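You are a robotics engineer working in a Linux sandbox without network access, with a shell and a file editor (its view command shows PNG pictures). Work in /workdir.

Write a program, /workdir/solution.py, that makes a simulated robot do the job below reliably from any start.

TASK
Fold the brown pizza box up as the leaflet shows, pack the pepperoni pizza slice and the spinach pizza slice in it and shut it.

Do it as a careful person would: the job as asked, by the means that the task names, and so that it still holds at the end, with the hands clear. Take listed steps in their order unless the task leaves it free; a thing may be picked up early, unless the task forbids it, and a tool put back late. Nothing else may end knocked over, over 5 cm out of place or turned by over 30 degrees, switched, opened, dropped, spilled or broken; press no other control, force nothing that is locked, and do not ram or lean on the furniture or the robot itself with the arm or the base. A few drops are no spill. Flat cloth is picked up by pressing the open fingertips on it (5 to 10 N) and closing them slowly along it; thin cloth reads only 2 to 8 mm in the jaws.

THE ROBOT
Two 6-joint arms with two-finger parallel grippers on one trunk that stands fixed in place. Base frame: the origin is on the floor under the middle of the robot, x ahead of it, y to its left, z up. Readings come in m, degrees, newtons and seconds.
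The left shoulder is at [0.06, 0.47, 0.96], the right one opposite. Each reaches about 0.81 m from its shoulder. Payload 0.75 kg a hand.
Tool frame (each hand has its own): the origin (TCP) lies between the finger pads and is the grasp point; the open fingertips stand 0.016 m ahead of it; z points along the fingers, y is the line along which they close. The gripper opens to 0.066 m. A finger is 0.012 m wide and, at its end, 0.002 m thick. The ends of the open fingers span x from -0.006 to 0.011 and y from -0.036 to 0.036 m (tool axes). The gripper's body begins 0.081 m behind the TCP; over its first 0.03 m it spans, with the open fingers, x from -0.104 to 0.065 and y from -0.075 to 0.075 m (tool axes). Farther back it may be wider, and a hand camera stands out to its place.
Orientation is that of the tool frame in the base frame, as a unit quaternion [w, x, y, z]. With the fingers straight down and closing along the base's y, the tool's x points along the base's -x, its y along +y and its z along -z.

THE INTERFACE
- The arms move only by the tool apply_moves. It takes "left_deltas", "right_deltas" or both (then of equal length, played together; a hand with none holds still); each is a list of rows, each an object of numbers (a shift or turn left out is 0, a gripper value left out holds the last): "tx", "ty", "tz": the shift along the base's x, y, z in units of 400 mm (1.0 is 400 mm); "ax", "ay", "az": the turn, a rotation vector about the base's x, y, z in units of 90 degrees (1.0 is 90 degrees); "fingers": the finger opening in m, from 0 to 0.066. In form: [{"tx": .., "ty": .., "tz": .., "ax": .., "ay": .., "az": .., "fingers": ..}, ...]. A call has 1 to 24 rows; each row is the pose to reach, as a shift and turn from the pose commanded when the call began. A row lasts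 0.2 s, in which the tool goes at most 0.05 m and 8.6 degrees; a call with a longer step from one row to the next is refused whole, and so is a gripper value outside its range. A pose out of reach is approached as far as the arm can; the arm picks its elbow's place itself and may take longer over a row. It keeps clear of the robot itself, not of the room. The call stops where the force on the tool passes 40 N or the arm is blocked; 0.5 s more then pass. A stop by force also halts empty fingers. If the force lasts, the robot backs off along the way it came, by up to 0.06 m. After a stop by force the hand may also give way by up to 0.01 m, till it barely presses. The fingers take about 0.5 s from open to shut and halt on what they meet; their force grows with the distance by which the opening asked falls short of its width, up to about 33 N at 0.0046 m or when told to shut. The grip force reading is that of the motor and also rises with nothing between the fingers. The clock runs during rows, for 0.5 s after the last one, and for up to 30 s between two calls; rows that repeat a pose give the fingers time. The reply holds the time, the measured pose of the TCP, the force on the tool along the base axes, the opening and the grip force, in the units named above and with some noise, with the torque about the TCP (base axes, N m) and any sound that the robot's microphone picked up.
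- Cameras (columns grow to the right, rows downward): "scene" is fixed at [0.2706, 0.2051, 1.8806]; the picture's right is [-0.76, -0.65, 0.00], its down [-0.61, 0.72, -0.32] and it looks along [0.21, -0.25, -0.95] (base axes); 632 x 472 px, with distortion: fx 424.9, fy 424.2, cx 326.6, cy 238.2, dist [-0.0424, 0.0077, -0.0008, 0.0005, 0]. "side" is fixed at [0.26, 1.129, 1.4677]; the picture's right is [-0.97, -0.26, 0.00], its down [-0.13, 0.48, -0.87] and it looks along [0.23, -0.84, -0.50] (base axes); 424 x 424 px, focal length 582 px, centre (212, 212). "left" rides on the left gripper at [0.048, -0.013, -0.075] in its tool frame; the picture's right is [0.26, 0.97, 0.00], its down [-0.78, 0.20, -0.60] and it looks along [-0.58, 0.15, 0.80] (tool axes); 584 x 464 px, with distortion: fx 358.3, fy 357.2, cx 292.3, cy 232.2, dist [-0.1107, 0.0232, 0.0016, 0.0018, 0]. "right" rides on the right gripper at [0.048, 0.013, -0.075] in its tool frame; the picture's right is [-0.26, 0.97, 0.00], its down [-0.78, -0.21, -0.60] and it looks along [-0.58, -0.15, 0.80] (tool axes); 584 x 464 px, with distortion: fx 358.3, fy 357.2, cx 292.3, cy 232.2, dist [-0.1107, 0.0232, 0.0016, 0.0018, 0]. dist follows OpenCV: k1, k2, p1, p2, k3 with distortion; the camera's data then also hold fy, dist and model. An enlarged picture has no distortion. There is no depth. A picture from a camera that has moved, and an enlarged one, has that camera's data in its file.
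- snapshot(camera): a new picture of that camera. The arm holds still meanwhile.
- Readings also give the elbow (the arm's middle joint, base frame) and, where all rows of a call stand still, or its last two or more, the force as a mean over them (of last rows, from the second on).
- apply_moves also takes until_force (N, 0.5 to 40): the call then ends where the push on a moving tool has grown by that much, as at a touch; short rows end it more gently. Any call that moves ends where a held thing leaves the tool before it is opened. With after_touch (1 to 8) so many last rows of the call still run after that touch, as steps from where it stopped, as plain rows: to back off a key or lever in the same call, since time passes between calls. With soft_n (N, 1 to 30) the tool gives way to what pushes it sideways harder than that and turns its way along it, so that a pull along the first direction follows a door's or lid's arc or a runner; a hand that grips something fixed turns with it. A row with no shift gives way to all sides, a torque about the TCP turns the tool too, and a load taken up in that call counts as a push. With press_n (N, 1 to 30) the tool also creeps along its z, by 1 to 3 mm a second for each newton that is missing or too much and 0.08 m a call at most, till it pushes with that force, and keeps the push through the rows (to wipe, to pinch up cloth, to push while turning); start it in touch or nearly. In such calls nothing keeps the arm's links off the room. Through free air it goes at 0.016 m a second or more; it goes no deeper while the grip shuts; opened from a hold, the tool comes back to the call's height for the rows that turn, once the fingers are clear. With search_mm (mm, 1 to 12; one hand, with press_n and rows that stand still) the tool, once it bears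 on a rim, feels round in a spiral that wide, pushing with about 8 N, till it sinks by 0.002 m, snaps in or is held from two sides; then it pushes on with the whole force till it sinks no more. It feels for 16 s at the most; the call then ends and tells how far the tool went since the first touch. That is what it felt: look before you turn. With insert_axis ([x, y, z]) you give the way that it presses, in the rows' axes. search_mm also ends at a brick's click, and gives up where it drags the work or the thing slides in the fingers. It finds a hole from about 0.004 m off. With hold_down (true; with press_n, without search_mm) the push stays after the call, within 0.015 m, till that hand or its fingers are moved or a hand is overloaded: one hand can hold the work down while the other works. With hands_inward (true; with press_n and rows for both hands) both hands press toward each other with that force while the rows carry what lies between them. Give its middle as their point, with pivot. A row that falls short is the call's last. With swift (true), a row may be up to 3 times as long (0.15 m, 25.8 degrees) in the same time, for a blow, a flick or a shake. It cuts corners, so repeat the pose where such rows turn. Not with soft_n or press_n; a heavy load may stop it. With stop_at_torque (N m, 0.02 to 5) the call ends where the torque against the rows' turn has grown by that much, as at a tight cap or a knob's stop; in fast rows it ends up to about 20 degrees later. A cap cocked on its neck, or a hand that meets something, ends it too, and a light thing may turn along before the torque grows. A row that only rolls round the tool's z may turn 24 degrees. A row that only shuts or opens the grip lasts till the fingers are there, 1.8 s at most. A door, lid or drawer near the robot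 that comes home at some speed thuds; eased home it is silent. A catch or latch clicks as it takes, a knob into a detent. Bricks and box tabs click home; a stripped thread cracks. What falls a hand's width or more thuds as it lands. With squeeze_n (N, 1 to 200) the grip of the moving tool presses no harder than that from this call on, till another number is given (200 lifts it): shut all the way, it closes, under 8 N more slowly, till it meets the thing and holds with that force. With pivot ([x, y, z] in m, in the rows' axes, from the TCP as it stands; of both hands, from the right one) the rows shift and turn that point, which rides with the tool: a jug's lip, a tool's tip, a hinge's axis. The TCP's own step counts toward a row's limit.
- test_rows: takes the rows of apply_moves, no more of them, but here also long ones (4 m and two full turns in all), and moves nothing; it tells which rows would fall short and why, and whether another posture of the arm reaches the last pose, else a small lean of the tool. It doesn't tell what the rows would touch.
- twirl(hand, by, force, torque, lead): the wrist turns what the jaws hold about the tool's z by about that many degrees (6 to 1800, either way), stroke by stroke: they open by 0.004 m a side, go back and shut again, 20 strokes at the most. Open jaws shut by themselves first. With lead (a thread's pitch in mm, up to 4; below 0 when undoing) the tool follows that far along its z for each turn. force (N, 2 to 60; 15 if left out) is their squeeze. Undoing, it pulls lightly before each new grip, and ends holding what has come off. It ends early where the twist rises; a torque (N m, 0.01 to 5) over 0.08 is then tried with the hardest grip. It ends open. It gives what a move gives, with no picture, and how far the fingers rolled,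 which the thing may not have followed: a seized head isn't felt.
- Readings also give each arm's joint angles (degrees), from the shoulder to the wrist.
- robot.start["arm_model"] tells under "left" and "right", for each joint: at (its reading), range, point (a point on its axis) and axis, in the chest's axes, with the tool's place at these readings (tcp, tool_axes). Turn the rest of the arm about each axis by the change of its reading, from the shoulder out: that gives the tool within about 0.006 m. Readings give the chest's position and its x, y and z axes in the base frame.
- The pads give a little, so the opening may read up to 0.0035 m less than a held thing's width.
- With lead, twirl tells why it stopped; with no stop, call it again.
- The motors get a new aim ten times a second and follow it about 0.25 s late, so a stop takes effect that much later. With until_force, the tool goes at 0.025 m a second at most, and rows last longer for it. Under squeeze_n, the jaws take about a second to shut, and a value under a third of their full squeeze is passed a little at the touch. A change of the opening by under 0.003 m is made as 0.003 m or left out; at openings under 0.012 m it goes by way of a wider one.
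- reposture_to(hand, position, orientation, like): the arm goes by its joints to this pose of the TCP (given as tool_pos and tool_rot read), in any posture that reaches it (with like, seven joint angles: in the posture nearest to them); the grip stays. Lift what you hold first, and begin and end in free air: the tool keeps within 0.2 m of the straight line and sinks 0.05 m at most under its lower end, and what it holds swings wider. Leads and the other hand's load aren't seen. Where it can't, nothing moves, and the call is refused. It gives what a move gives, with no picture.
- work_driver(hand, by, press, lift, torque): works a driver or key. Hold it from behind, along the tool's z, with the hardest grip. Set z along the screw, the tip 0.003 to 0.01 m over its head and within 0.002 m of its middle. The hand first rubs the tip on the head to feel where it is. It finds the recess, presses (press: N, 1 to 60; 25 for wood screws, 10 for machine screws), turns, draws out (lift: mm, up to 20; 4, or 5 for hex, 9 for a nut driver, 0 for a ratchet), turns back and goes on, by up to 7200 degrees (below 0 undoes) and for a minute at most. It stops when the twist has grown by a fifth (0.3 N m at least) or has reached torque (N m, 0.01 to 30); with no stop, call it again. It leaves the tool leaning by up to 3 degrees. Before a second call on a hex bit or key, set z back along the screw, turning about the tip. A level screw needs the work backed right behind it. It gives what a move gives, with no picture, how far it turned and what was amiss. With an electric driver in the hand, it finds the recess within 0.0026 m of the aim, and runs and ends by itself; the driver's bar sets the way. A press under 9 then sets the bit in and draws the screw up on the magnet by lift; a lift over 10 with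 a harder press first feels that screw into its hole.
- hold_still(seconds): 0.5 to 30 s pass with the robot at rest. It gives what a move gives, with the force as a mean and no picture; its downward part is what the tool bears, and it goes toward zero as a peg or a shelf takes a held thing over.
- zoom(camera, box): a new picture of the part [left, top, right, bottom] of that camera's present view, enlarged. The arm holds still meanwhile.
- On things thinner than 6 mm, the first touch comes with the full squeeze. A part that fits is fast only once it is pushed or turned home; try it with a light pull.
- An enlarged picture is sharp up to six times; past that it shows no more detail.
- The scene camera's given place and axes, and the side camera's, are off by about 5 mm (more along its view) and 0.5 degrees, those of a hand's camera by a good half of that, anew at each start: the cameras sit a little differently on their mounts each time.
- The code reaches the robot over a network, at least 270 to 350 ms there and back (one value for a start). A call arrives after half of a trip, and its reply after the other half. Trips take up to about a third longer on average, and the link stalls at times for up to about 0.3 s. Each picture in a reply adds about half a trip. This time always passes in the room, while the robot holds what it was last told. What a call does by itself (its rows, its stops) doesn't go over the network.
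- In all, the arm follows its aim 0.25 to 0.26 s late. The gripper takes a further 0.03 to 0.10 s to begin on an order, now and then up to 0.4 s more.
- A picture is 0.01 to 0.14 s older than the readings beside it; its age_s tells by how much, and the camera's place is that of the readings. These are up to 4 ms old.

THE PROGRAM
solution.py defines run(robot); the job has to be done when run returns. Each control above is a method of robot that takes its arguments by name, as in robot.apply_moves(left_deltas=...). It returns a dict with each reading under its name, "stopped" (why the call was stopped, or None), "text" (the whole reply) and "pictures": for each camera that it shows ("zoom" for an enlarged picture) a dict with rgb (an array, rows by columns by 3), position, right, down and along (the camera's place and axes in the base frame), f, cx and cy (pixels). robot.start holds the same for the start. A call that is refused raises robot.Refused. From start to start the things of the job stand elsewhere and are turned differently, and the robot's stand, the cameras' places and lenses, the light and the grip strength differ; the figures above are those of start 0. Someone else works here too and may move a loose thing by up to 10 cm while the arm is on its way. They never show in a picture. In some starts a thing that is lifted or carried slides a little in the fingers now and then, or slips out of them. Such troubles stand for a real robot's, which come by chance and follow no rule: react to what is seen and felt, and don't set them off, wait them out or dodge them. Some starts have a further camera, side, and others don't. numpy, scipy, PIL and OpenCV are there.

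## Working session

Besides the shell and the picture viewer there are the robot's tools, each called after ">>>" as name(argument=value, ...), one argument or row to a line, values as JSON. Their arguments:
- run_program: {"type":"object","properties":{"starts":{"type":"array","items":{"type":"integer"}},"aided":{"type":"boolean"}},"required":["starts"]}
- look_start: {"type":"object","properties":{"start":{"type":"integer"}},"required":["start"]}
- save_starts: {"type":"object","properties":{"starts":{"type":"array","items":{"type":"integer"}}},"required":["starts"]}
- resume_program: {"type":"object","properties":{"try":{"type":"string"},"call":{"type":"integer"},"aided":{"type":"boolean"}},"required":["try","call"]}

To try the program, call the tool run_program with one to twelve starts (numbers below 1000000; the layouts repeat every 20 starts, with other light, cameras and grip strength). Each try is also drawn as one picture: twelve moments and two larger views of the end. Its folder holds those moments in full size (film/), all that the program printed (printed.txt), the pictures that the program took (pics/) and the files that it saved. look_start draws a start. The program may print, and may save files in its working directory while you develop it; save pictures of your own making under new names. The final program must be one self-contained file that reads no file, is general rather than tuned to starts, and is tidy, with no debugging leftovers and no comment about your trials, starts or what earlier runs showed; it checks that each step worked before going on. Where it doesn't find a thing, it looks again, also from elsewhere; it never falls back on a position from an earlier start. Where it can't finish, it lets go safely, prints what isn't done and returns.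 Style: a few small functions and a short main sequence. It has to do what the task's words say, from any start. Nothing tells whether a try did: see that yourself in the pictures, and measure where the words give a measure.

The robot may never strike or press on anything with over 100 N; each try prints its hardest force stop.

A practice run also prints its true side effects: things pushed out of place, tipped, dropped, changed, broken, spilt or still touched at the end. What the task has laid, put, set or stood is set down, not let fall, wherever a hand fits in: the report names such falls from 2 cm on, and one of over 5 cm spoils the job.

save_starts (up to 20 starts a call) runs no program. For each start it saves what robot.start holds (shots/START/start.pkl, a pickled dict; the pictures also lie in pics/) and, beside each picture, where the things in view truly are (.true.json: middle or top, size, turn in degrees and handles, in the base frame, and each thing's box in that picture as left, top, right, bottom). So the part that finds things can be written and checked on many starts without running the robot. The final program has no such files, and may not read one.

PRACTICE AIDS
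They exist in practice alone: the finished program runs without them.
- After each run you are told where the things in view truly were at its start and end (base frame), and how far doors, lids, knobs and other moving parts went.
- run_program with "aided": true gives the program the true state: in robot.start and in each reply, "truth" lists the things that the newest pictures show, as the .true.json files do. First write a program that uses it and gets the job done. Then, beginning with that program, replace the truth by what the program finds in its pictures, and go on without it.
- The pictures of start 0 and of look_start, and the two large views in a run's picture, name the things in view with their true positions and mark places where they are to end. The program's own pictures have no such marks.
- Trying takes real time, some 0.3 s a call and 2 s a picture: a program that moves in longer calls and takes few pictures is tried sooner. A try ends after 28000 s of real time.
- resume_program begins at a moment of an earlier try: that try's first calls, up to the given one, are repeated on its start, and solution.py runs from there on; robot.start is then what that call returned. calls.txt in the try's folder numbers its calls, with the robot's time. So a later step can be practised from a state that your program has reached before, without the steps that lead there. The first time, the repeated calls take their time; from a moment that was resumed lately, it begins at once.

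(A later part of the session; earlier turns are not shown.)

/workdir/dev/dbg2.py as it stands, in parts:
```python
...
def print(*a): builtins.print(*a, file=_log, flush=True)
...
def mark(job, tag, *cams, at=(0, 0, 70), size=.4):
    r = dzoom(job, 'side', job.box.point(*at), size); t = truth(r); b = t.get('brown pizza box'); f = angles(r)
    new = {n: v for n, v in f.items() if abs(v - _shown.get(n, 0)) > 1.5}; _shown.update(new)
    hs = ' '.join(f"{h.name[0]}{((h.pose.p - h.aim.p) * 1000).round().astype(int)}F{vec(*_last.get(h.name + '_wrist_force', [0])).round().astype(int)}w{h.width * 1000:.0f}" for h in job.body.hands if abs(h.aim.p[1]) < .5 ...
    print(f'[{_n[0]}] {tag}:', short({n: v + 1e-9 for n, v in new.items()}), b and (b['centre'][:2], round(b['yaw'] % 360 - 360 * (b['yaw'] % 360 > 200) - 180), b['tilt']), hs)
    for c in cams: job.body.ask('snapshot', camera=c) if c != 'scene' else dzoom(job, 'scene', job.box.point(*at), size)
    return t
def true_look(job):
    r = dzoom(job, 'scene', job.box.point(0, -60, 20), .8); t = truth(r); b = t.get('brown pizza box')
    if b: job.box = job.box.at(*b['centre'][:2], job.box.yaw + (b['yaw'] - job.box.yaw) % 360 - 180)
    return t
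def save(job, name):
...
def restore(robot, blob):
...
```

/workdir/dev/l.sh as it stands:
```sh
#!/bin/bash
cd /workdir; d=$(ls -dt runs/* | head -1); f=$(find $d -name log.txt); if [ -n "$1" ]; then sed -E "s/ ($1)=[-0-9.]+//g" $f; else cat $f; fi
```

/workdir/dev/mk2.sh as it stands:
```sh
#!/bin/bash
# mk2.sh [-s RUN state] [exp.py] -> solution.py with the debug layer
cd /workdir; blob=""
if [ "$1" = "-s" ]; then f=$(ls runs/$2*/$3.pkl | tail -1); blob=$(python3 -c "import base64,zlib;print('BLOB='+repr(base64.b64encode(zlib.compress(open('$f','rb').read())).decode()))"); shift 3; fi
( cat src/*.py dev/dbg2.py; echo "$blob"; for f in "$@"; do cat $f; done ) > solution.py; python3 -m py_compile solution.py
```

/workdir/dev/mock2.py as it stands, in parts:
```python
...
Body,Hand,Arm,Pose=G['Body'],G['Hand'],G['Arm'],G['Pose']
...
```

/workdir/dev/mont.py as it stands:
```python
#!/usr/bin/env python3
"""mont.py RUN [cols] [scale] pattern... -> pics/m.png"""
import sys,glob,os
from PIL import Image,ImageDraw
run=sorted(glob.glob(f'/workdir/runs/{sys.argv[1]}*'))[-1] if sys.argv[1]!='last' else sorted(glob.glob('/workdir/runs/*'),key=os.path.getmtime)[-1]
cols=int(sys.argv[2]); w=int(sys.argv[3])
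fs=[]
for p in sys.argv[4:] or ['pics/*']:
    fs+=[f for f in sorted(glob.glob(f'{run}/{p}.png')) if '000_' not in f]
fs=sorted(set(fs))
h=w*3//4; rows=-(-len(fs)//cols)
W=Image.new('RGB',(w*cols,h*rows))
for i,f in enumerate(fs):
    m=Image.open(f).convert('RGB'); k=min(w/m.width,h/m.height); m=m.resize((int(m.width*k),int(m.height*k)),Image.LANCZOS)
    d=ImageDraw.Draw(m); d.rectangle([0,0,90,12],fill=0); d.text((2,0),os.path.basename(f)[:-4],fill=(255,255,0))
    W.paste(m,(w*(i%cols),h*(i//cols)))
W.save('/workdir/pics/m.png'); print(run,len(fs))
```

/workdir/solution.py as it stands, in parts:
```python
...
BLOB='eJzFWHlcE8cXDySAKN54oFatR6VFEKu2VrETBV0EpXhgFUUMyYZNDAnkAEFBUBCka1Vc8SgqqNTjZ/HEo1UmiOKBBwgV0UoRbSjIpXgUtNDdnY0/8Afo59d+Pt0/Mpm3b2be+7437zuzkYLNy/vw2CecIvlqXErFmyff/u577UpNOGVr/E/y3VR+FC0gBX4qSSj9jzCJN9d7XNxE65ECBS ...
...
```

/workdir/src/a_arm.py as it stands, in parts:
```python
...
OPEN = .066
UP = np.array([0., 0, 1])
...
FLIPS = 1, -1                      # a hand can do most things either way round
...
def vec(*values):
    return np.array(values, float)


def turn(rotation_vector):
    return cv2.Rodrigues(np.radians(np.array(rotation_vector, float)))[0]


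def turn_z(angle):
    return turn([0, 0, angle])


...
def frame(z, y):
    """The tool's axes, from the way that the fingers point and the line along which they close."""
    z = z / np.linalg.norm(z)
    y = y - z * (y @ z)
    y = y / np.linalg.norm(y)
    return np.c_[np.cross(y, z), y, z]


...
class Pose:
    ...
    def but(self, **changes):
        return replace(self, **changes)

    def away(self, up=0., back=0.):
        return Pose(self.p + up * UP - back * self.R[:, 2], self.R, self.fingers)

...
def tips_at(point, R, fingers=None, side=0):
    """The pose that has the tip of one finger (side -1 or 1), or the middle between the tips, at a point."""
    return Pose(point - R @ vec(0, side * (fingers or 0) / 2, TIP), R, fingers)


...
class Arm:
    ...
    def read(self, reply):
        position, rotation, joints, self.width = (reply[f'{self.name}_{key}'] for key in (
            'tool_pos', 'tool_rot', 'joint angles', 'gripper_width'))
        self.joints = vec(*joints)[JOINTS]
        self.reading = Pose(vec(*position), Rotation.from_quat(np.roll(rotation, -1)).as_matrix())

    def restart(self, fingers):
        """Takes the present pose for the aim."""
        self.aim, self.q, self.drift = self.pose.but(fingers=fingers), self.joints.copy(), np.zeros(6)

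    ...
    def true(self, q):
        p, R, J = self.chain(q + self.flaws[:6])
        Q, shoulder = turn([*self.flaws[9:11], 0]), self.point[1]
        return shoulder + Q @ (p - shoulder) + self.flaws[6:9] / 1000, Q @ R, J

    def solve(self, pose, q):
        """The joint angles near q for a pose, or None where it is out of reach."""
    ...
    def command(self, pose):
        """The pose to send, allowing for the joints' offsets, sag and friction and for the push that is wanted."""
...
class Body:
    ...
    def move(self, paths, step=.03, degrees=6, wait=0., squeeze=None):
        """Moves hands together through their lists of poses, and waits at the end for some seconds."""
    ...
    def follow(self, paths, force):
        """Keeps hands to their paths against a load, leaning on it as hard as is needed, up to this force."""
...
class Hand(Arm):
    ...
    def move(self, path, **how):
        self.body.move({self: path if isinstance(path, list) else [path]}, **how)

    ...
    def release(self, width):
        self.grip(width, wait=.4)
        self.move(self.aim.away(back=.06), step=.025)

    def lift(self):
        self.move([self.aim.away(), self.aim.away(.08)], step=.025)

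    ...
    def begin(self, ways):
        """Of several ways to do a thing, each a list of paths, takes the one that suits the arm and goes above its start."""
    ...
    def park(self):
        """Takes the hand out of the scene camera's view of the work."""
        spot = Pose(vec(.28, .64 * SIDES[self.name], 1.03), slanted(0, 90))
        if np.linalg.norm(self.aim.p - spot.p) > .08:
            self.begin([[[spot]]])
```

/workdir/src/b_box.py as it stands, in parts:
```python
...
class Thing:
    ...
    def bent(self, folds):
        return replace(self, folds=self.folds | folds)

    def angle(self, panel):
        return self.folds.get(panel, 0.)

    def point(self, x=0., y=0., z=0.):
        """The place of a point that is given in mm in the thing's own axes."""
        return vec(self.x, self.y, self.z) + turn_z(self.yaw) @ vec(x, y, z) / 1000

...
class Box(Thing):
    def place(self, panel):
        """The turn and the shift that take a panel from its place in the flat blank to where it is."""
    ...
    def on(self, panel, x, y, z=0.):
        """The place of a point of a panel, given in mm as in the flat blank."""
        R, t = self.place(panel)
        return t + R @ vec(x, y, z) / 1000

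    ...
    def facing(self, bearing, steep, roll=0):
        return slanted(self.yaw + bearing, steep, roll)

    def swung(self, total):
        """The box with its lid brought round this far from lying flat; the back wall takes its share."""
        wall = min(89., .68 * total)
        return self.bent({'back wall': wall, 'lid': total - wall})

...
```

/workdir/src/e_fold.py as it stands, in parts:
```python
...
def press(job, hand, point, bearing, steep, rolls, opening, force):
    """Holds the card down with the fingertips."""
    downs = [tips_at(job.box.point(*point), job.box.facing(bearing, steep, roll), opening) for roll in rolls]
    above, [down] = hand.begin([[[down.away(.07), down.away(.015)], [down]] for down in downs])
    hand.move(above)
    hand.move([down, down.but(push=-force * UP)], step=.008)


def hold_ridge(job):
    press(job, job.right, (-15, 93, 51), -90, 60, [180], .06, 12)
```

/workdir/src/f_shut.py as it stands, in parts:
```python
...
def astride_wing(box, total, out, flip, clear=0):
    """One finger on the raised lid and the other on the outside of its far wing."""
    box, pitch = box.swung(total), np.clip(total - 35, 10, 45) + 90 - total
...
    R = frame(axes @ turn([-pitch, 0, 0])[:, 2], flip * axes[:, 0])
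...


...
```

```bash
cd /workdir; dev/l.sh; python3 dev/mont.py last 5 330 'pics/*zoom'
```

```text
[8] swung: bw=90 f=67 fw=89 iw=93 lbe=90 ls=89 lw=64 l=36 rbe=93 rs=89 rw=64 wt=87 ([0.408, 0.054], -182, 0) l[1 1 0]F[-16   9   1]w62 r[-1  1  0]F[ 2  0 22]w61
[10] free:  ([0.408, 0.054], -182, 0) l[1 1 0]F[-13   7   1]w62 r[-1 -1  1]F[ 7  5 -4]w46
[12] travelled:  ([0.408, 0.054], -182, 0) l[1 1 0]F[-10   5   0]w62 r[ 0 -2 -4]F[0 1 4]w0
[14] beside:  ([0.408, 0.054], -182, 0) l[1 0 0]F[-9  5  2]w62 r[2 1 2]F[-3 -9  2]w0
[19] 128 [-3.1 -2.  -0.9] [ 3.8 -1.8 -0.8] [28. 52. 50. 49. 87. 98.]: lw=108 rw=94 ([0.405, 0.055], -188, 0) l[5 4 1]F[15 -4 -2]w62 r[-8  6  1]F[-5  2  4]w0
[23] 134 [-4.6 -1.7 -2. ] [ 4.8  2.1 -0.8] [ 29.  55.  47.  51.  87. 100.]: lw=112 l=41 rw=89 ([0.4, 0.058], -191, 1) l[3 1 2]F[14 -1  7]w63 r[ 2 -3 -2]F[-3  5 -7]w0
[27] 140 [-5.7 -2.2 -4.1] [ 4.4  2.3 -1. ] [ 30.  57.  45.  52.  86. 103.]: f=63 l=49 rw=87 ([0.398, 0.061], -193, 4) l[3 0 2]F[21 -5 10]w62 r[ 1 -1 -1]F[-3  4 -6]w0
[31] 147 [-6.1 -2.2 -4.7] [4.8 0.8 2.2] [ 31.  59.  45.  52.  84. 105.]: f=60 lw=109 l=58 ([0.396, 0.063], -194, 5) l[1 0 1]F[-1  6  8]w62 r[-4  0 -4]F[-6 -2 -3]w0
[35] 153 [-5.2 -4.1 -4.8] [6.1 0.1 2.4] [ 31.  60.  46.  53.  82. 108.]: f=53 lw=107 l=67 ([0.391, 0.069], -194, 11) l[ 0  1 -4]F[11  0  8]w62 r[-4  2 -1]F[-8 -4  0]w0
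[39] 159 [-3.  -7.  -6.5] [ 8.8  3.1 -3.6] [ 31.  60.  47.  54.  80. 108.]: l=71 ([0.393, 0.069], -195, 12) l[2 3 1]F[ 4 10 14]w62 r[-3  3  4]F[-13  -4  11]w0
[41] left holds: bw=88 lw=105 l=73 ([0.377, 0.06], -202, 18) l[-11 -12   4]F[-4  8 16]w63 r[  8 -10 -15]F[  4   0 -16]w0
SAVED s14 at call 41
/workdir/runs/054_start12 12
```

View /workdir/pics/m.png

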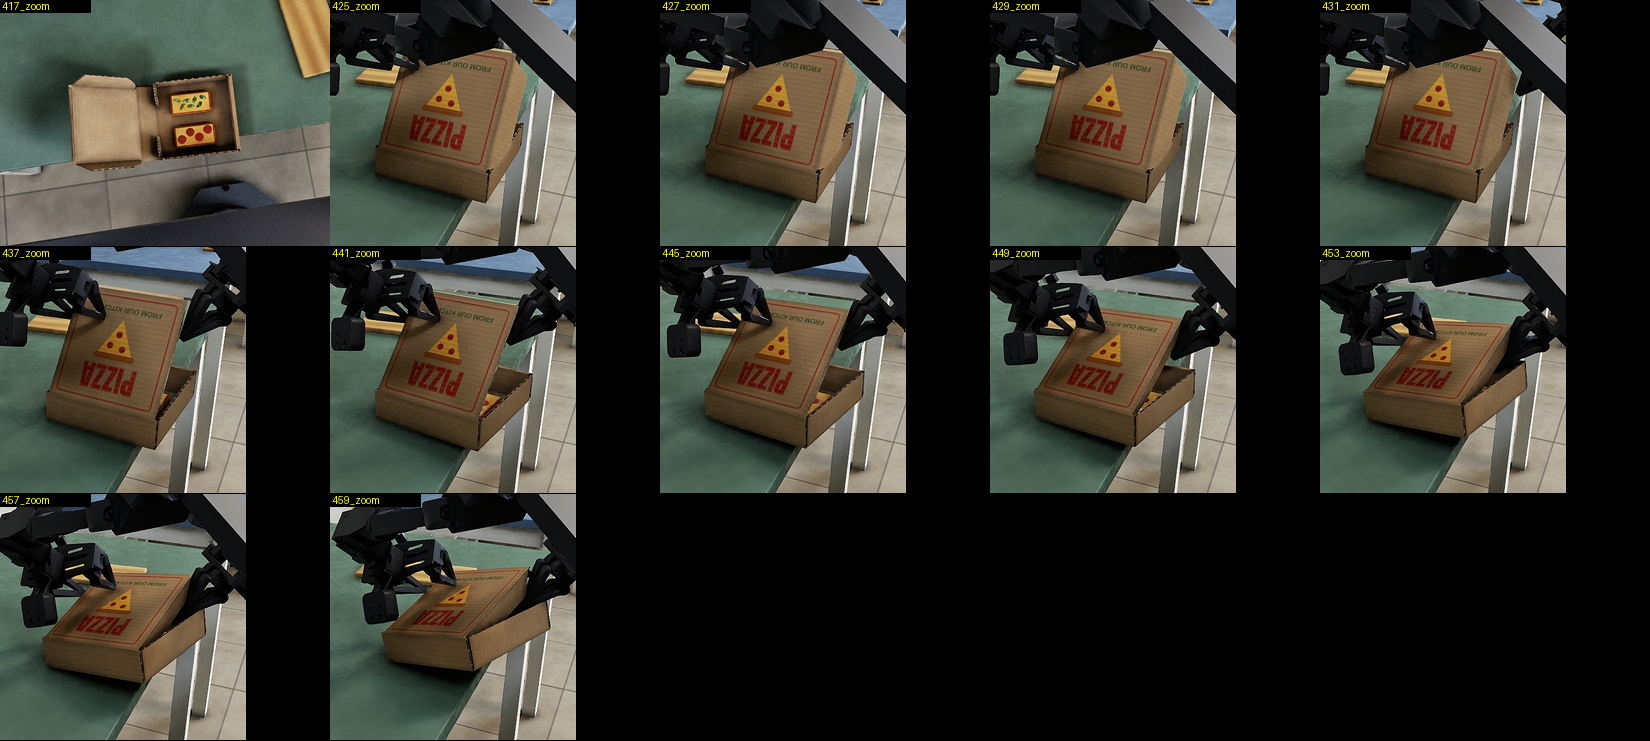

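```bash
cd /workdir; tail -16 runs/054*/calls.txt | head -8; cat > dev/e31.py <<'E'
def resync(job,robot):
    for h in job.body.hands: h.read(robot.start); h.restart(h.aim.fingers)
def run(robot):
    job=restore(robot,BLOB)
    for h in job.body.hands: h.read(robot.start); h.restart(h.aim.fingers)
    L,R=job.left,job.right
    for h,push in ((L,vec(-6.1,-2.2,-4.7)),(R,vec(4.8,.8,2.2))): h.sent=h.command(h.aim.but(push=push)); h.aim=h.aim.but(push=push)
    job.body.move({L:[L.aim.but(push=vec(0,0,-1),p=L.aim.p+[.012,0,-.002])],R:[R.aim.but(push=0*UP,p=R.aim.p+[-.03,0,.012])]},step=.005); mark(job,'unpinched')
    R.move(R.aim.away(.02,.08)); mark(job,'right off')
    L.move([L.aim.but(push=0*UP,p=L.aim.p+[.01,.01,.03]),L.aim.away(.04,.06)],step=.006); mark(job,'left off')
    R.park(); L.park(); true_look(job); mark(job,'parked'); save(job,'s15')
E
dev/mk2.sh -s 054 s14 dev/e31.py
```

```text
383 681.3 s apply_moves
384 681.7 s zoom
385 683.5 s apply_moves
386 684.5 s apply_moves
387 685.6 s apply_moves
388 685.9 s zoom
389 687.8 s apply_moves
390 688.8 s apply_moves
```

>>> resume_program(
  try="054_start12",
  call=388,
  aided=true,
)

```text
start 12: the program ran to its end; ended at 704 s after 11 calls; force stops 0; side effects: none; picture: runs/055_start12/film.png
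truly, at the start (base frame, m): brown pizza box middle [0.466, 0.235, 0.741], turned -179.0 degrees; pepperoni pizza slice middle [0.537, -0.281, 0.763], turned -80.0 degrees; brown pizza box inside top [0.466, 0.233, 0.743], turned -179.0 degrees; spinach pizza slice middle [0.672, -0.264, 0.763], turned -87.0 degrees; brown pizza box right back ear middle [0.354, 0.111, 0.741], turned to 0.0 degrees (shut 90.0, open 0.0); brown pizza box right side middle [0.35, 0.232, 0.741], turned to 0.0 degrees (shut 90.0, open 0.0); brown pizza box back wall middle [0.469, 0.114, 0.741], turned to -0.0 degrees (shut 90.0, open 0.0); brown pizza box right lid wing middle [0.366, -0.008, 0.741], turned to 0.0 degrees (shut 90.0, open 0.0); brown pizza box lid middle [0.472, -0.002, 0.741], turned to 0.0 degrees (shut 90.0, open 0.0); brown pizza box right front ear middle [0.347, 0.354, 0.741], turned to -0.0 degrees (shut 90.0, open 0.0); brown pizza box left back ear middle [0.584, 0.117, 0.741], turned to 0.0 degrees (shut 90.0, open 0.0); brown pizza box front wall middle [0.463, 0.355, 0.741], turned to -0.0 degrees (shut 90.0, open 0.0); brown pizza box left side middle [0.582, 0.237, 0.741], turned to 0.0 degrees (shut 90.0, open 0.0); brown pizza box wall top middle [0.462, 0.383, 0.741], turned to -0.0 degrees (shut 90.0, open 0.0); brown pizza box left lid wing middle [0.578, -0.002, 0.741], turned to 0.0 degrees (shut 90.0, open 0.0); brown pizza box lid flap middle [0.475, -0.113, 0.741], turned to 0.0 degrees (shut 90.0, open 0.0)
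truly, at the end (base frame, m): brown pizza box middle [0.398, 0.069, 0.741], turned -16.0 degrees; pepperoni pizza slice middle [0.362, 0.088, 0.754], turned -15.0 degrees; spinach pizza slice middle [0.438, 0.067, 0.754], turned -15.0 degrees
truly, parts that move: brown pizza box right back ear turns from 90 (shut) to 0 (open) degrees: 0 at the start, 0 to 92.6 on the way, 92.5 at the end; brown pizza box right side turns from 90 (shut) to 0 (open) degrees: 0 at the start, 0 to 89 on the way, 89 at the end; brown pizza box back wall turns from 90 (shut) to 0 (open) degrees: -0 at the start, -0 to 90.5 on the way, 90.5 at the end; brown pizza box right lid wing turns from 90 (shut) to 0 (open) degrees: 0 at the start, 0 to 94.3 on the way, 87 at the end; brown pizza box lid turns from 90 (shut) to 0 (open) degrees: 0 at the start, 0 to 65.5 on the way, 65.5 at the end; brown pizza box right front ear turns from 90 (shut) to 0 (open) degrees: -0 at the start, -0 to -0 on the way, -0 at the end; brown pizza box left back ear turns from 90 (shut) to 0 (open) degrees: 0 at the start, 0 to 90.1 on the way, 90 at the end; brown pizza box front wall turns from 90 (shut) to 0 (open) degrees: -0 at the start, -0 to 89.5 on the way, 89.4 at the end
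```

```bash
cd /workdir; dev/l.sh; python3 dev/mont.py last 6 280 'pics/*zoom'
```

```text
[2] unpinched: bw=91 f=54 fw=89 iw=93 lbe=90 ls=89 lw=87 l=66 rbe=93 rs=89 rw=87 wt=87 ([0.398, 0.069], -196, 0) l[ -4   0 -18]F[-17  10   3]w62 r[ 3 -3 -5]F[ 4 10 -5]w0
[4] right off:  ([0.398, 0.069], -196, 0) l[ -4   0 -18]F[-17   9   3]w62 r[ 4 -3 -4]F[ 2 10 -3]w0
[6] left off:  ([0.398, 0.069], -196, 0) l[ -3  -1 -19]F[-5  2 -2]w62 r[ 3 -5 -4]F[ 1  7 -2]w0
[11] parked:  ([0.398, 0.069], -196, 0) 
SAVED s15 at call 11
/workdir/runs/055_start12 6
```

View /workdir/pics/m.png

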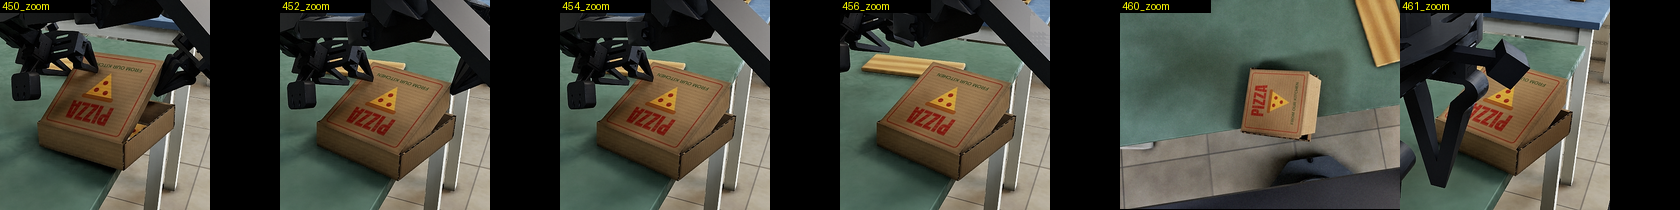

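```bash
cd /workdir; cat > dev/e32.py <<'E'
def tuck_flap(job):
    box=job.box; total=box.angle('back wall')+box.angle('lid')
    def brace(roll): return [[tips_at(box.point(0,-y,z),box.facing(90,50,roll),.06) for y,z in ((125,90),(115,43),(99,43))]]
    def way(flip):
        def pose(total,s,h=19.5,pitch=37,opening=.04):
            now=box.swung(total); axes=now.place('lid')[0]@turn([-pitch,0,0])
            return tips_at(now.on('lid',0,-144.8-s,h),frame(axes[:,2],-flip*axes[:,1]),opening,flip)
        return [pose(total,225,-15),pose(total,218)],[pose(total,s) for s in (200,188,175)],[pose(t,175) for t in (160,165,169)],[pose(170,195,14,25,.05),pose(173,205,8,12,.055),pose(179,205,0,0,.055)]
    [back]=job.left.begin([brace(r) for r in (0,180)]); job.left.move(back,step=.015); mark(job,'braced')
    near,fold,lower,shut=job.right.begin([way(f) for f in FLIPS]); job.right.move(near,step=.02); mark(job,'near','right')
    for p in fold+lower+shut:
        job.body.follow({job.left:back[-1:],job.right:[p]},10); mark(job,f'{job.left.aim.push.round(1)} {job.right.aim.push.round(1)}')
    job.right.lift(); job.left.move([job.left.aim.away(),job.left.aim.away(back=.06)]); mark(job,'off')
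def run(robot):
    job=restore(robot,BLOB); job.box=job.box.bent({'back wall':90,'lid':65}); job.right.free_air=.95
    tuck_flap(job)
    job.left.park()
    press(job,job.right,(0,65,52),-90,80,[0,180],.06,12); mark(job,'pressed'); job.right.lift(); job.right.park(); true_look(job); mark(job,'end','scene')
E
dev/mk2.sh -s 055 s15 dev/e32.py; dev/mock2.py v; tail -1 runs/055*/calls.txt
```

```text
posture tuck_flap run left [1.9, 1.9] [ 20.  17.  87.  41.  77. -96.]
posture tuck_flap run right [1.9, 1.8] [  53.   33.   63.    7.   72. -112.]
posture park run left [1.9] [-38. -16. 112.   1.  84. -36.]
posture press run right [1.9, 1.1] [ 54.  39.  53.   6.  78. -20.]
posture park run right [1.9] [-39. -16. 112.   2.  82. -39.]
mock ok [24, 116] 1 s
399 704.0 s zoom
```

>>> resume_program(
  try="055_start12",
  call=399,
  aided=true,
)

```text
start 12: the program ran to its end; ended at 768 s after 48 calls; force stops 0; side effects: none; picture: runs/056_start12/film.png
truly, at the start (base frame, m): brown pizza box middle [0.466, 0.235, 0.741], turned -179.0 degrees; pepperoni pizza slice middle [0.537, -0.281, 0.763], turned -80.0 degrees; brown pizza box inside top [0.466, 0.233, 0.743], turned -179.0 degrees; spinach pizza slice middle [0.672, -0.264, 0.763], turned -87.0 degrees; brown pizza box right back ear middle [0.354, 0.111, 0.741], turned to 0.0 degrees (shut 90.0, open 0.0); brown pizza box right side middle [0.35, 0.232, 0.741], turned to 0.0 degrees (shut 90.0, open 0.0); brown pizza box back wall middle [0.469, 0.114, 0.741], turned to -0.0 degrees (shut 90.0, open 0.0); brown pizza box right lid wing middle [0.366, -0.008, 0.741], turned to 0.0 degrees (shut 90.0, open 0.0); brown pizza box lid middle [0.472, -0.002, 0.741], turned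 to 0.0 degrees (shut 90.0, open 0.0); brown pizza box right front ear middle [0.347, 0.354, 0.741], turned to -0.0 degrees (shut 90.0, open 0.0); brown pizza box left back ear middle [0.584, 0.117, 0.741], turned to 0.0 degrees (shut 90.0, open 0.0); brown pizza box front wall middle [0.463, 0.355, 0.741], turned to -0.0 degrees (shut 90.0, open 0.0); brown pizza box left side middle [0.582, 0.237, 0.741], turned to 0.0 degrees (shut 90.0, open 0.0); brown pizza box wall top middle [0.462, 0.383, 0.741], turned to -0.0 degrees (shut 90.0, open 0.0); brown pizza box left lid wing middle [0.578, -0.002, 0.741], turned to 0.0 degrees (shut 90.0, open 0.0); brown pizza box lid flap middle [0.475, -0.113, 0.741], turned to 0.0 degrees (shut 90.0, open 0.0)
truly, at the end (base frame, m): brown pizza box middle [0.397, 0.067, 0.741], turned -16.0 degrees; pepperoni pizza slice middle [0.361, 0.086, 0.754], turned -16.0 degrees; brown pizza box inside top [0.397, 0.069, 0.743], turned -16.0 degrees
truly, parts that move: brown pizza box right back ear turns from 90 (shut) to 0 (open) degrees: 0 at the start, 0 to 94 on the way, 89.4 at the end; brown pizza box right side turns from 90 (shut) to 0 (open) degrees: 0 at the start, 0 to 89.3 on the way, 89.3 at the end; brown pizza box back wall turns from 90 (shut) to 0 (open) degrees: -0 at the start, -0 to 90.5 on the way, 87.3 at the end; brown pizza box right lid wing turns from 90 (shut) to 0 (open) degrees: 0 at the start, 0 to 87.7 on the way, 87.6 at the end; brown pizza box lid turns from 90 (shut) to 0 (open) degrees: 0 at the start, 0 to 91.9 on the way, 91.9 at the end; brown pizza box right front ear turns from 90 (shut) to 0 (open) degrees: -0 at the start, -0 to 89.6 on the way, 89.6 at the end; brown pizza box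 left back ear turns from 90 (shut) to 0 (open) degrees: 0 at the start, 0 to 91 on the way, 89.4 at the end; brown pizza box front wall turns from 90 (shut) to 0 (open) degrees: -0 at the start, -0 to 89.4 on the way, 89.4 at the end
```

```bash
cd /workdir; dev/l.sh; python3 dev/mont.py last 6 280 'pics/*'
```

```text
[3] braced: bw=91 f=54 fw=89 iw=93 lbe=90 ls=89 lw=87 l=66 rbe=93 rfe=90 rs=89 rw=87 wt=87 ([0.398, 0.069], -196, 0) l[0 0 0]F[-8  4  4]w62
[6] near: lfe=90 ([0.398, 0.069], -196, 0) l[ 1 -1  0]F[-5  3  3]w62 r[-1  1  1]F[0 1 4]w40
[9] [0. 0. 0.] [0. 0. 0.]:  ([0.398, 0.069], -196, 0) l[ 1 -1  0]F[-5  3  3]w62 r[0 0 1]F[ -8 -10   0]w40
[11] [0. 0. 0.] [0. 0. 0.]: f=76 ([0.398, 0.069], -196, 0) l[ 2 -1  0]F[-4  2  3]w62 r[ 1 -2  0]F[ -8 -13   0]w40
[15] [-2.9  1.4  1.7] [ 0.2  2.1 -1.4]: f=108 ([0.399, 0.07], -195, 0) l[3 1 0]F[3 1 0]w62 r[ 3 -1  1]F[-4 -7  4]w40
[18] [-3.9  1.6  2.3] [ 0.4  2.5 -2.5]: l=69 ([0.399, 0.07], -195, 0) l[ 2  2 -1]F[4 1 0]w62 r[1 0 1]F[ 9 10  0]w40
[20] [-3.9  1.6  2.3] [ 0.4  2.5 -2.5]: l=74 ([0.399, 0.07], -196, 0) l[ 1  2 -1]F[1 2 1]w62 r[1 0 1]F[8 9 0]w40
[22] [-3.9  1.6  2.3] [ 0.4  2.5 -2.5]: l=78 ([0.399, 0.07], -196, 0) l[ 1  2 -1]F[0 1 0]w62 r[1 0 1]F[ 8  9 -1]w40
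[26] [-4.   2.4  3.8] [-0.4 -0.4 -0.6]: f=71 ([0.397, 0.068], -196, 0) l[-2 -1 -1]F[-4  3  0]w62 r[-2  2 -1]F[-5 -6  2]w50
[28] [-4.   2.4  3.8] [-0.4 -0.4 -0.6]: f=67 l=81 ([0.397, 0.068], -196, 0) l[-2 -1  0]F[-1  1  1]w62 r[-1  1  1]F[ -8 -10   1]w55
[32] [-3.1  2.3  3.5] [ 1.   1.3 -4.9]: f=20 l=89 ([0.397, 0.068], -196, 0) l[-1  0  0]F[-2  2  1]w62 r[0 2 3]F[-3 -3 11]w54
[35] off: f=39 ([0.397, 0.068], -196, 0) l[0 0 1]F[10 -4 -6]w62 r[0 1 2]F[ 5  8 -3]w55
[42] pressed: f=-53 l=91 ([0.397, 0.068], -196, 0) r[ 0  0 -2]F[-2 -2 16]w60
[47] end:  ([0.397, 0.067], -196, 0) 
/workdir/runs/056_start12 18
```

View /workdir/pics/m.png

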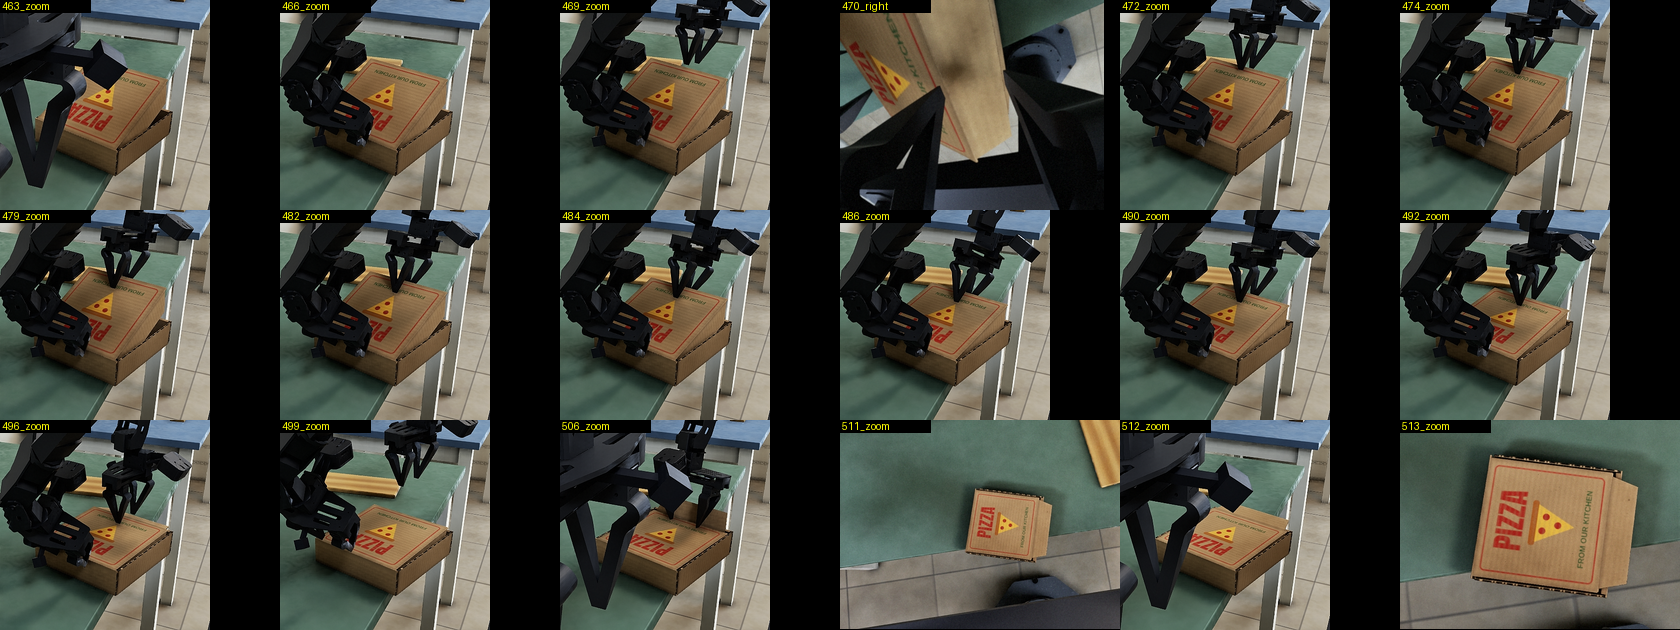

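```bash
cd /workdir; sed -i 's/\[pose(t,175) for t in (160,165,169)\],\[pose(170,195,14,25,.05),pose(173,205,8,12,.055),pose(179,205,0,0,.055)\]/[pose(t,175) for t in (163,169,173)],[pose(174,185,12,20,.045),pose(177,205,3,5,.055),pose(180,205,0,0,.055)]/' dev/e32.py; dev/mk2.sh -s 055 s15 dev/e32.py
```

```text
(no output)
```

>>> resume_program(
  try="055_start12",
  call=399,
  aided=true,
)

```text
start 12: the program ran to its end; ended at 767 s after 47 calls; force stops 0; side effects: none; picture: runs/057_start12/film.png
truly, at the start (base frame, m): brown pizza box middle [0.466, 0.235, 0.741], turned -179.0 degrees; pepperoni pizza slice middle [0.537, -0.281, 0.763], turned -80.0 degrees; brown pizza box inside top [0.466, 0.233, 0.743], turned -179.0 degrees; spinach pizza slice middle [0.672, -0.264, 0.763], turned -87.0 degrees; brown pizza box right back ear middle [0.354, 0.111, 0.741], turned to 0.0 degrees (shut 90.0, open 0.0); brown pizza box right side middle [0.35, 0.232, 0.741], turned to 0.0 degrees (shut 90.0, open 0.0); brown pizza box back wall middle [0.469, 0.114, 0.741], turned to -0.0 degrees (shut 90.0, open 0.0); brown pizza box right lid wing middle [0.366, -0.008, 0.741], turned to 0.0 degrees (shut 90.0, open 0.0); brown pizza box lid middle [0.472, -0.002, 0.741], turned to 0.0 degrees (shut 90.0, open 0.0); brown pizza box right front ear middle [0.347, 0.354, 0.741], turned to -0.0 degrees (shut 90.0, open 0.0); brown pizza box left back ear middle [0.584, 0.117, 0.741], turned to 0.0 degrees (shut 90.0, open 0.0); brown pizza box front wall middle [0.463, 0.355, 0.741], turned to -0.0 degrees (shut 90.0, open 0.0); brown pizza box left side middle [0.582, 0.237, 0.741], turned to 0.0 degrees (shut 90.0, open 0.0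); brown pizza box wall top middle [0.462, 0.383, 0.741], turned to -0.0 degrees (shut 90.0, open 0.0); brown pizza box left lid wing middle [0.578, -0.002, 0.741], turned to 0.0 degrees (shut 90.0, open 0.0); brown pizza box lid flap middle [0.475, -0.113, 0.741], turned to 0.0 degrees (shut 90.0, open 0.0)
truly, at the end (base frame, m): brown pizza box middle [0.397, 0.065, 0.741], turned -16.0 degrees; brown pizza box inside top [0.397, 0.067, 0.743], turned -16.0 degrees
truly, parts that move: brown pizza box right back ear turns from 90 (shut) to 0 (open) degrees: 0 at the start, 0 to 0 on the way, 0 at the end; brown pizza box right side turns from 90 (shut) to 0 (open) degrees: 0 at the start, 0 to 89.5 on the way, 89.5 at the end; brown pizza box back wall turns from 90 (shut) to 0 (open) degrees: -0 at the start, -0 to 90.5 on the way, 90.5 at the end; brown pizza box right lid wing turns from 90 (shut) to 0 (open) degrees: 0 at the start, 0 to 0 on the way, 0 at the end; brown pizza box lid turns from 90 (shut) to 0 (open) degrees: 0 at the start, 0 to 91.6 on the way, 91.6 at the end; brown pizza box right front ear turns from 90 (shut) to 0 (open) degrees: -0 at the start, -0 to -0 on the way, -0 at the end; brown pizza box left back ear turns from 90 (shut) to 0 (open) degrees: 0 at the start, 0 to 90 on the way, 90 at the end; brown pizza box front wall turns from 90 (shut) to 0 (open) degrees: -0 at the start, -0 to 89.4 on the way, 89.4 at the end
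```

```bash
cd /workdir; dev/l.sh; python3 dev/mont.py last 3 420 'pics/51*'
```

```text
[3] braced: bw=91 f=54 fw=89 iw=93 lbe=90 ls=89 lw=87 l=66 rs=89 wt=87 ([0.398, 0.069], -196, 0) l[0 0 0]F[-8  4  4]w62
[6] near:  ([0.398, 0.069], -196, 0) l[ 1 -1  0]F[-5  4  4]w62 r[-1  1  1]F[0 1 4]w40
[9] [0. 0. 0.] [0. 0. 0.]:  ([0.398, 0.069], -196, 0) l[ 1 -1  0]F[-5  3  2]w62 r[0 0 1]F[ -8 -10  -1]w40
[11] [0. 0. 0.] [0. 0. 0.]: f=77 ([0.398, 0.069], -196, 0) l[ 2 -1  0]F[-4  3  3]w62 r[ 1 -1  0]F[ -8 -13   1]w40
[15] [-3.3  1.4  2.1] [ 0.6  2.8 -2. ]: f=106 ([0.399, 0.07], -195, 0) l[4 1 0]F[1 1 1]w62 r[ 3 -2  0]F[ -7 -14   3]w40
[18] [-4.7  2.   3.2] [ 0.5  2.7 -2.6]: f=108 l=71 ([0.399, 0.071], -195, 0) l[ 2  2 -1]F[3 1 0]w62 r[1 0 2]F[8 9 0]w40
[20] [-4.7  2.   3.2] [ 0.5  2.7 -2.6]: l=77 ([0.399, 0.071], -195, 0) l[ 1  2 -1]F[ 2  1 -1]w62 r[1 0 1]F[8 8 0]w40
[22] [-4.7  2.   3.2] [ 0.5  2.7 -2.6]: l=81 ([0.399, 0.071], -196, 0) l[ 1  2 -1]F[ 2  2 -1]w62 r[0 0 2]F[6 6 0]w40
[24] [-4.7  2.   3.2] [ 0.5  2.7 -2.6]: f=95 l=83 ([0.399, 0.07], -196, 0) l[ 0  1 -1]F[2 0 0]w62 r[0 2 0]F[-6 -9  3]w44
[28] [-3.3  3.1  4. ] [-0.2 -1.3 -0.4]: l=86 ([0.397, 0.066], -196, 0) l[-3 -1 -1]F[-2  1  0]w62 r[-4  3 -1]F[-4 -3  2]w55
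[31] [-2.6  3.1  4.1] [ 0.2 -1.4 -0.8]: f=91 l=90 ([0.397, 0.066], -196, 0) l[-2 -1 -1]F[-2  1  1]w62 r[-2  2  1]F[-6 -6  4]w55
[34] off:  ([0.397, 0.066], -196, 0) l[0 1 1]F[11 -4 -5]w62 r[-1  2  2]F[-1  1 -5]w55
[41] pressed: f=89 l=92 ([0.397, 0.065], -196, 0) r[-2 -2 -6]F[ 2  4 15]w60
[46] end:  ([0.397, 0.065], -196, 0) 
/workdir/runs/057_start12 3
```

View /workdir/pics/m.png

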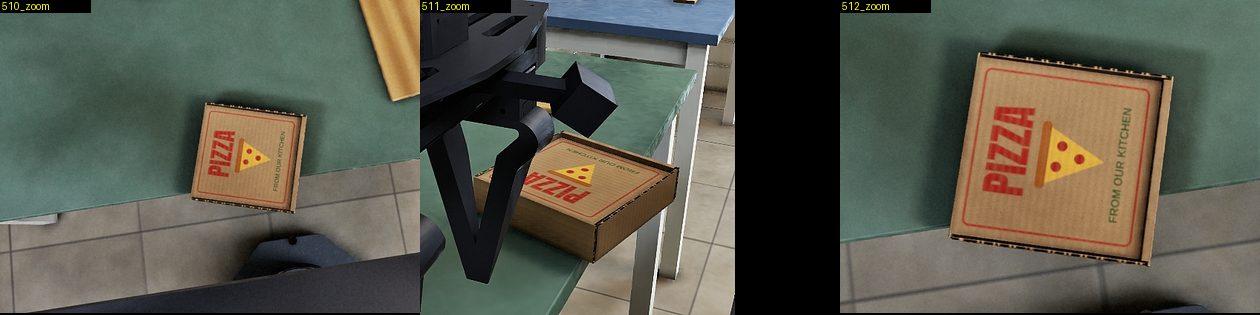

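```bash
cd /workdir
cat src/f_shut.py; ls src dev | head -90 | tr '\n' ' '
```

```text
# ---------------------------------------------------------------- packing and shutting

def pack(job, piece, X):
    """Lays a slice lengthwise in the box, X mm from its middle."""
    def way(steep, flip):
        def astride(point, bearing):
            R = slanted(bearing, steep, 90 - 90 * flip)
            return tips_at(point - R[:, 2] * .005 / R[2, 2], R)
        take, put = astride(piece.point(z=10), piece.yaw), astride(job.box.point(X, -5, 14), job.box.yaw - 90)
        return [take.away(.06).but(fingers=OPEN)], [take], [take.away(.09), put.away(.1)], [put]

    hand = job.right
    above, take, carry, put = hand.begin([way(steep, flip) for steep in (75, 62, 50) for flip in FLIPS])
    hand.move(above)
    hand.move(take, step=.015)
    hand.grip(0, squeeze=4, wait=1.6)
    hand.move(carry[0], step=.015)
    hand.move(carry[1])
    hand.move(put, step=.012)
    hand.grip(.062)
    hand.lift()


def astride_wing(box, total, out, flip, clear=0):
    """One finger on the raised lid and the other on the outside of its far wing."""
    box, pitch = box.swung(total), np.clip(total - 35, 10, 45) + 90 - total
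    axes = box.place('lid')[0] @ turn([0, np.interp(total, (50, 120), (0, 25)), 0])
    R = frame(axes @ turn([-pitch, 0, 0])[:, 2], flip * axes[:, 0])
    return tips_at(box.on('lid', -26 - out, -280, -1.5 - clear - 6 * abs(np.sin(np.radians(pitch)))), R, .062, flip)


def tuck_wings(job):
    """Swings the lid over, and lowers it with both wings pressed in, so that they go inside the side walls."""
    def far(flip):
        pose = lambda total, out, clear=0: astride_wing(box, total, out, flip, clear)
        under = pose(rest, 30, 20)
        return ([under.away(back=.08), under] + [pose(total, 30) for total in np.linspace(rest, 128, 7)],
                [pose(total, -3) for total in lowering], [pose(lowering[-1], 20), pose(lowering[-1], 20, 50)])

    def near(flip):
        def pose(total, out, clear=0):
            return tips_at(box.swung(total).on('lid', 83 + out, -280, 25 - clear), box.facing(-150, 48, 90 - 90 * flip), 0.)
        return [pose(128, 70).away(back=.04), pose(128, 30)], [pose(total, -3) for total in lowering], [pose(lowering[-1], 20), pose(lowering[-1], 25, 40)]

    box, lowering = job.box, (128, 134, 140, 147, 153, 159)
    rest = box.angle('back wall') + box.angle('lid')
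    hold_ridge(job)
    swing, far_lower, far_leave = job.left.begin([far(flip) for flip in FLIPS])
    job.left.move(swing, step=.02); mark(job, 'swung')
    job.right.move([job.right.aim.away(), job.right.aim.away(.02, .06), job.right.aim.away(.02, .12).but(fingers=0)]); mark(job, 'free')
    beside, near_lower, near_leave = job.right.begin([near(flip) for flip in FLIPS])
    mark(job, 'travelled'); job.right.move(beside, step=.02); mark(job, 'beside', 'right')
    for i in range(len(lowering)):
        job.body.follow({job.left: far_lower[i:i + 1], job.right: near_lower[i:i + 1]}, 10); mark(job, f'{lowering[i]} {job.left.aim.push.round(1)} {job.right.aim.push.round(1)} {job.left.joints.round()}')
    job.right.move(near_leave, step=.015); mark(job, 'left holds')
    job.box = box.swung(lowering[-1])
    return far_leave
dev: an1.py an10.py an11.py an12.py an13.py an14.py an15.py an16.py an17.py an18.py an2.py an3.py an4.py an5.py an6.py an7.py an8.py an9.py box.py dbg.py dbg2.py e1.py e10.py e11.py e12.py e13.py e14.py e15.py e16.py e17.py e18.py e19.py e2.py e20.py e21.py e22.py e23.py e24.py e25.py e26.py e27.py e28.py e29.py e3.py e30.py e31.py e32.py e4.py e5.py e6.py e7.py e8.py e9.py flat.py job.py l.sh lib.py lib1.py mk.sh mk2.sh mock.py mock2.py mont.py off.py off2.py s12.py  src: a_arm.py b_box.py c_sight.py d_job.py e_fold.py f_shut.py 
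```

```bash
cd /workdir; python3 - <<'E'
s=open('src/f_shut.py').read()
a=s.index("def astride_wing(")
s=s[:a]+'''def astride_wing(box, total, flip, pinch=0., clear=0.):
    """One finger on the raised lid and the other beside its far wing, which it presses in as the pinch goes to 1."""
    box, pitch = box.swung(total), np.clip(total - 35, 10, 40) + 90 - total
    axes = box.place('lid')[0] @ turn([0, np.interp(total, (50, 120), (0, 22)) + 8 * pinch, 0])
    R = frame(axes @ turn([-pitch, 0, 0])[:, 2], flip * axes[:, 0])
    tip = box.on('lid', -46, -280, -1.5 - clear - 6 * abs(np.sin(np.radians(pitch))))
    return tips_at(tip, R, OPEN - .027 * pinch, flip).but(push=wing_push(box, pinch))


def wing_push(box, pinch):
    return turn_z(box.yaw) @ vec(WING_FORCE * np.clip((pinch - .25) / .75, 0, 1), 0, 0)


def beside_wing(box, total, flip, pinch=0.):
    """Shut fingers beside the near wing of the raised lid, which they press in as the pinch goes to 1."""
    tip = box.swung(total).on('lid', 108 - 24 * pinch, -280, 21)
    return tips_at(tip, box.facing(-150, 48, 90 - 90 * flip), 0.).but(push=-wing_push(box, pinch))


WING_FORCE = 6.5


def tuck_wings(job):
    """Swings the lid over, and lowers it with both wings pressed in, so that they go inside the side walls."""
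    box, left, right = job.box, job.left, job.right
    rest = box.angle('back wall') + box.angle('lid')
    stages = [(128, pinch) for pinch in np.linspace(0, 1, 9)] + [(total, 1) for total in (134, 140, 146, 152)] + \\
             [(152, pinch) for pinch in (.75, .5, .25, 0)]

    def far(flip):
        under = astride_wing(box, rest, flip, clear=20)
        return ([under.away(back=.08), under] + [astride_wing(box, total, flip) for total in np.linspace(rest, 128, 7)],
                [astride_wing(box, total, flip, pinch) for total, pinch in stages], [astride_wing(box, 157, flip)])

    def near(flip):
        return ([beside_wing(box, 128, flip, -1.8).away(back=.04), beside_wing(box, 128, flip)],
                [beside_wing(box, total, flip, pinch) for total, pinch in stages])

    hold_ridge(job)
    swing, far_tuck, lower = left.begin([far(flip) for flip in FLIPS])
    left.move(swing, step=.02, wait=.4); mark(job, 'swung')
    right.move([right.aim.away(), right.aim.away(.02, .06).but(fingers=0), right.aim.away(.02, .12).but(fingers=0)]); mark(job, 'free')
    beside, near_tuck = right.begin([near(flip) for flip in FLIPS])
    right.move(beside, step=.02); mark(job, 'beside', 'right')
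    for a, b in ((0, 5), (5, 9), (9, 11), (11, 13), (13, 17)):
        job.body.move({left: far_tuck[a:b], right: near_tuck[a:b]}, step=.005); mark(job, f'{stages[b - 1]}')
    right.release(0)
    left.move(lower, step=.005); mark(job, 'lowered')
    left.release(OPEN); mark(job, 'off')
    job.box = box.swung(157)
'''
open('src/f_shut.py','w').write(s)
s=open('dev/dbg2.py').read()
s=s.replace("    for c in cams: job","    if globals().get('JOINTLOG'): h = job.left; print('   q', h.q.round(1), 'sent-q', (h.solve(Pose(*h.true(h.q)[:2]), h.q) * 0 + (_ik(h, h.sent) - h.q)).round(2), 'meas-q', (h.joints - h.q).round(2), h.drift.round(1))\n    for c in cams: job")
s+='''def _ik(h, pose):
    f, h.flaws = h.flaws, np.zeros(17); q = h.solve(pose, h.q); h.flaws = f; return h.q * np.nan if q is None else q
'''
open('dev/dbg2.py','w').write(s)
E
cat > dev/e30.py <<'E'
JOINTLOG=1
def run(robot):
    job=restore(robot,BLOB)
    tuck_wings(job); save(job,'s14')
E
dev/mk2.sh -s 051 s13 dev/e30.py; dev/mock2.py v
```

```text
posture press hold_ridge right [1.8] [ 41.  30.  84.  32.  47. 116.]
posture tuck_wings run left [0.6, 0.6] [-15.  30.  90.  72. 100.  58.]
posture tuck_wings run right [1.9, -inf] [ 84.  24.  92. -46.  48.  84.]
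mock ok [20, 134] 1 s
```

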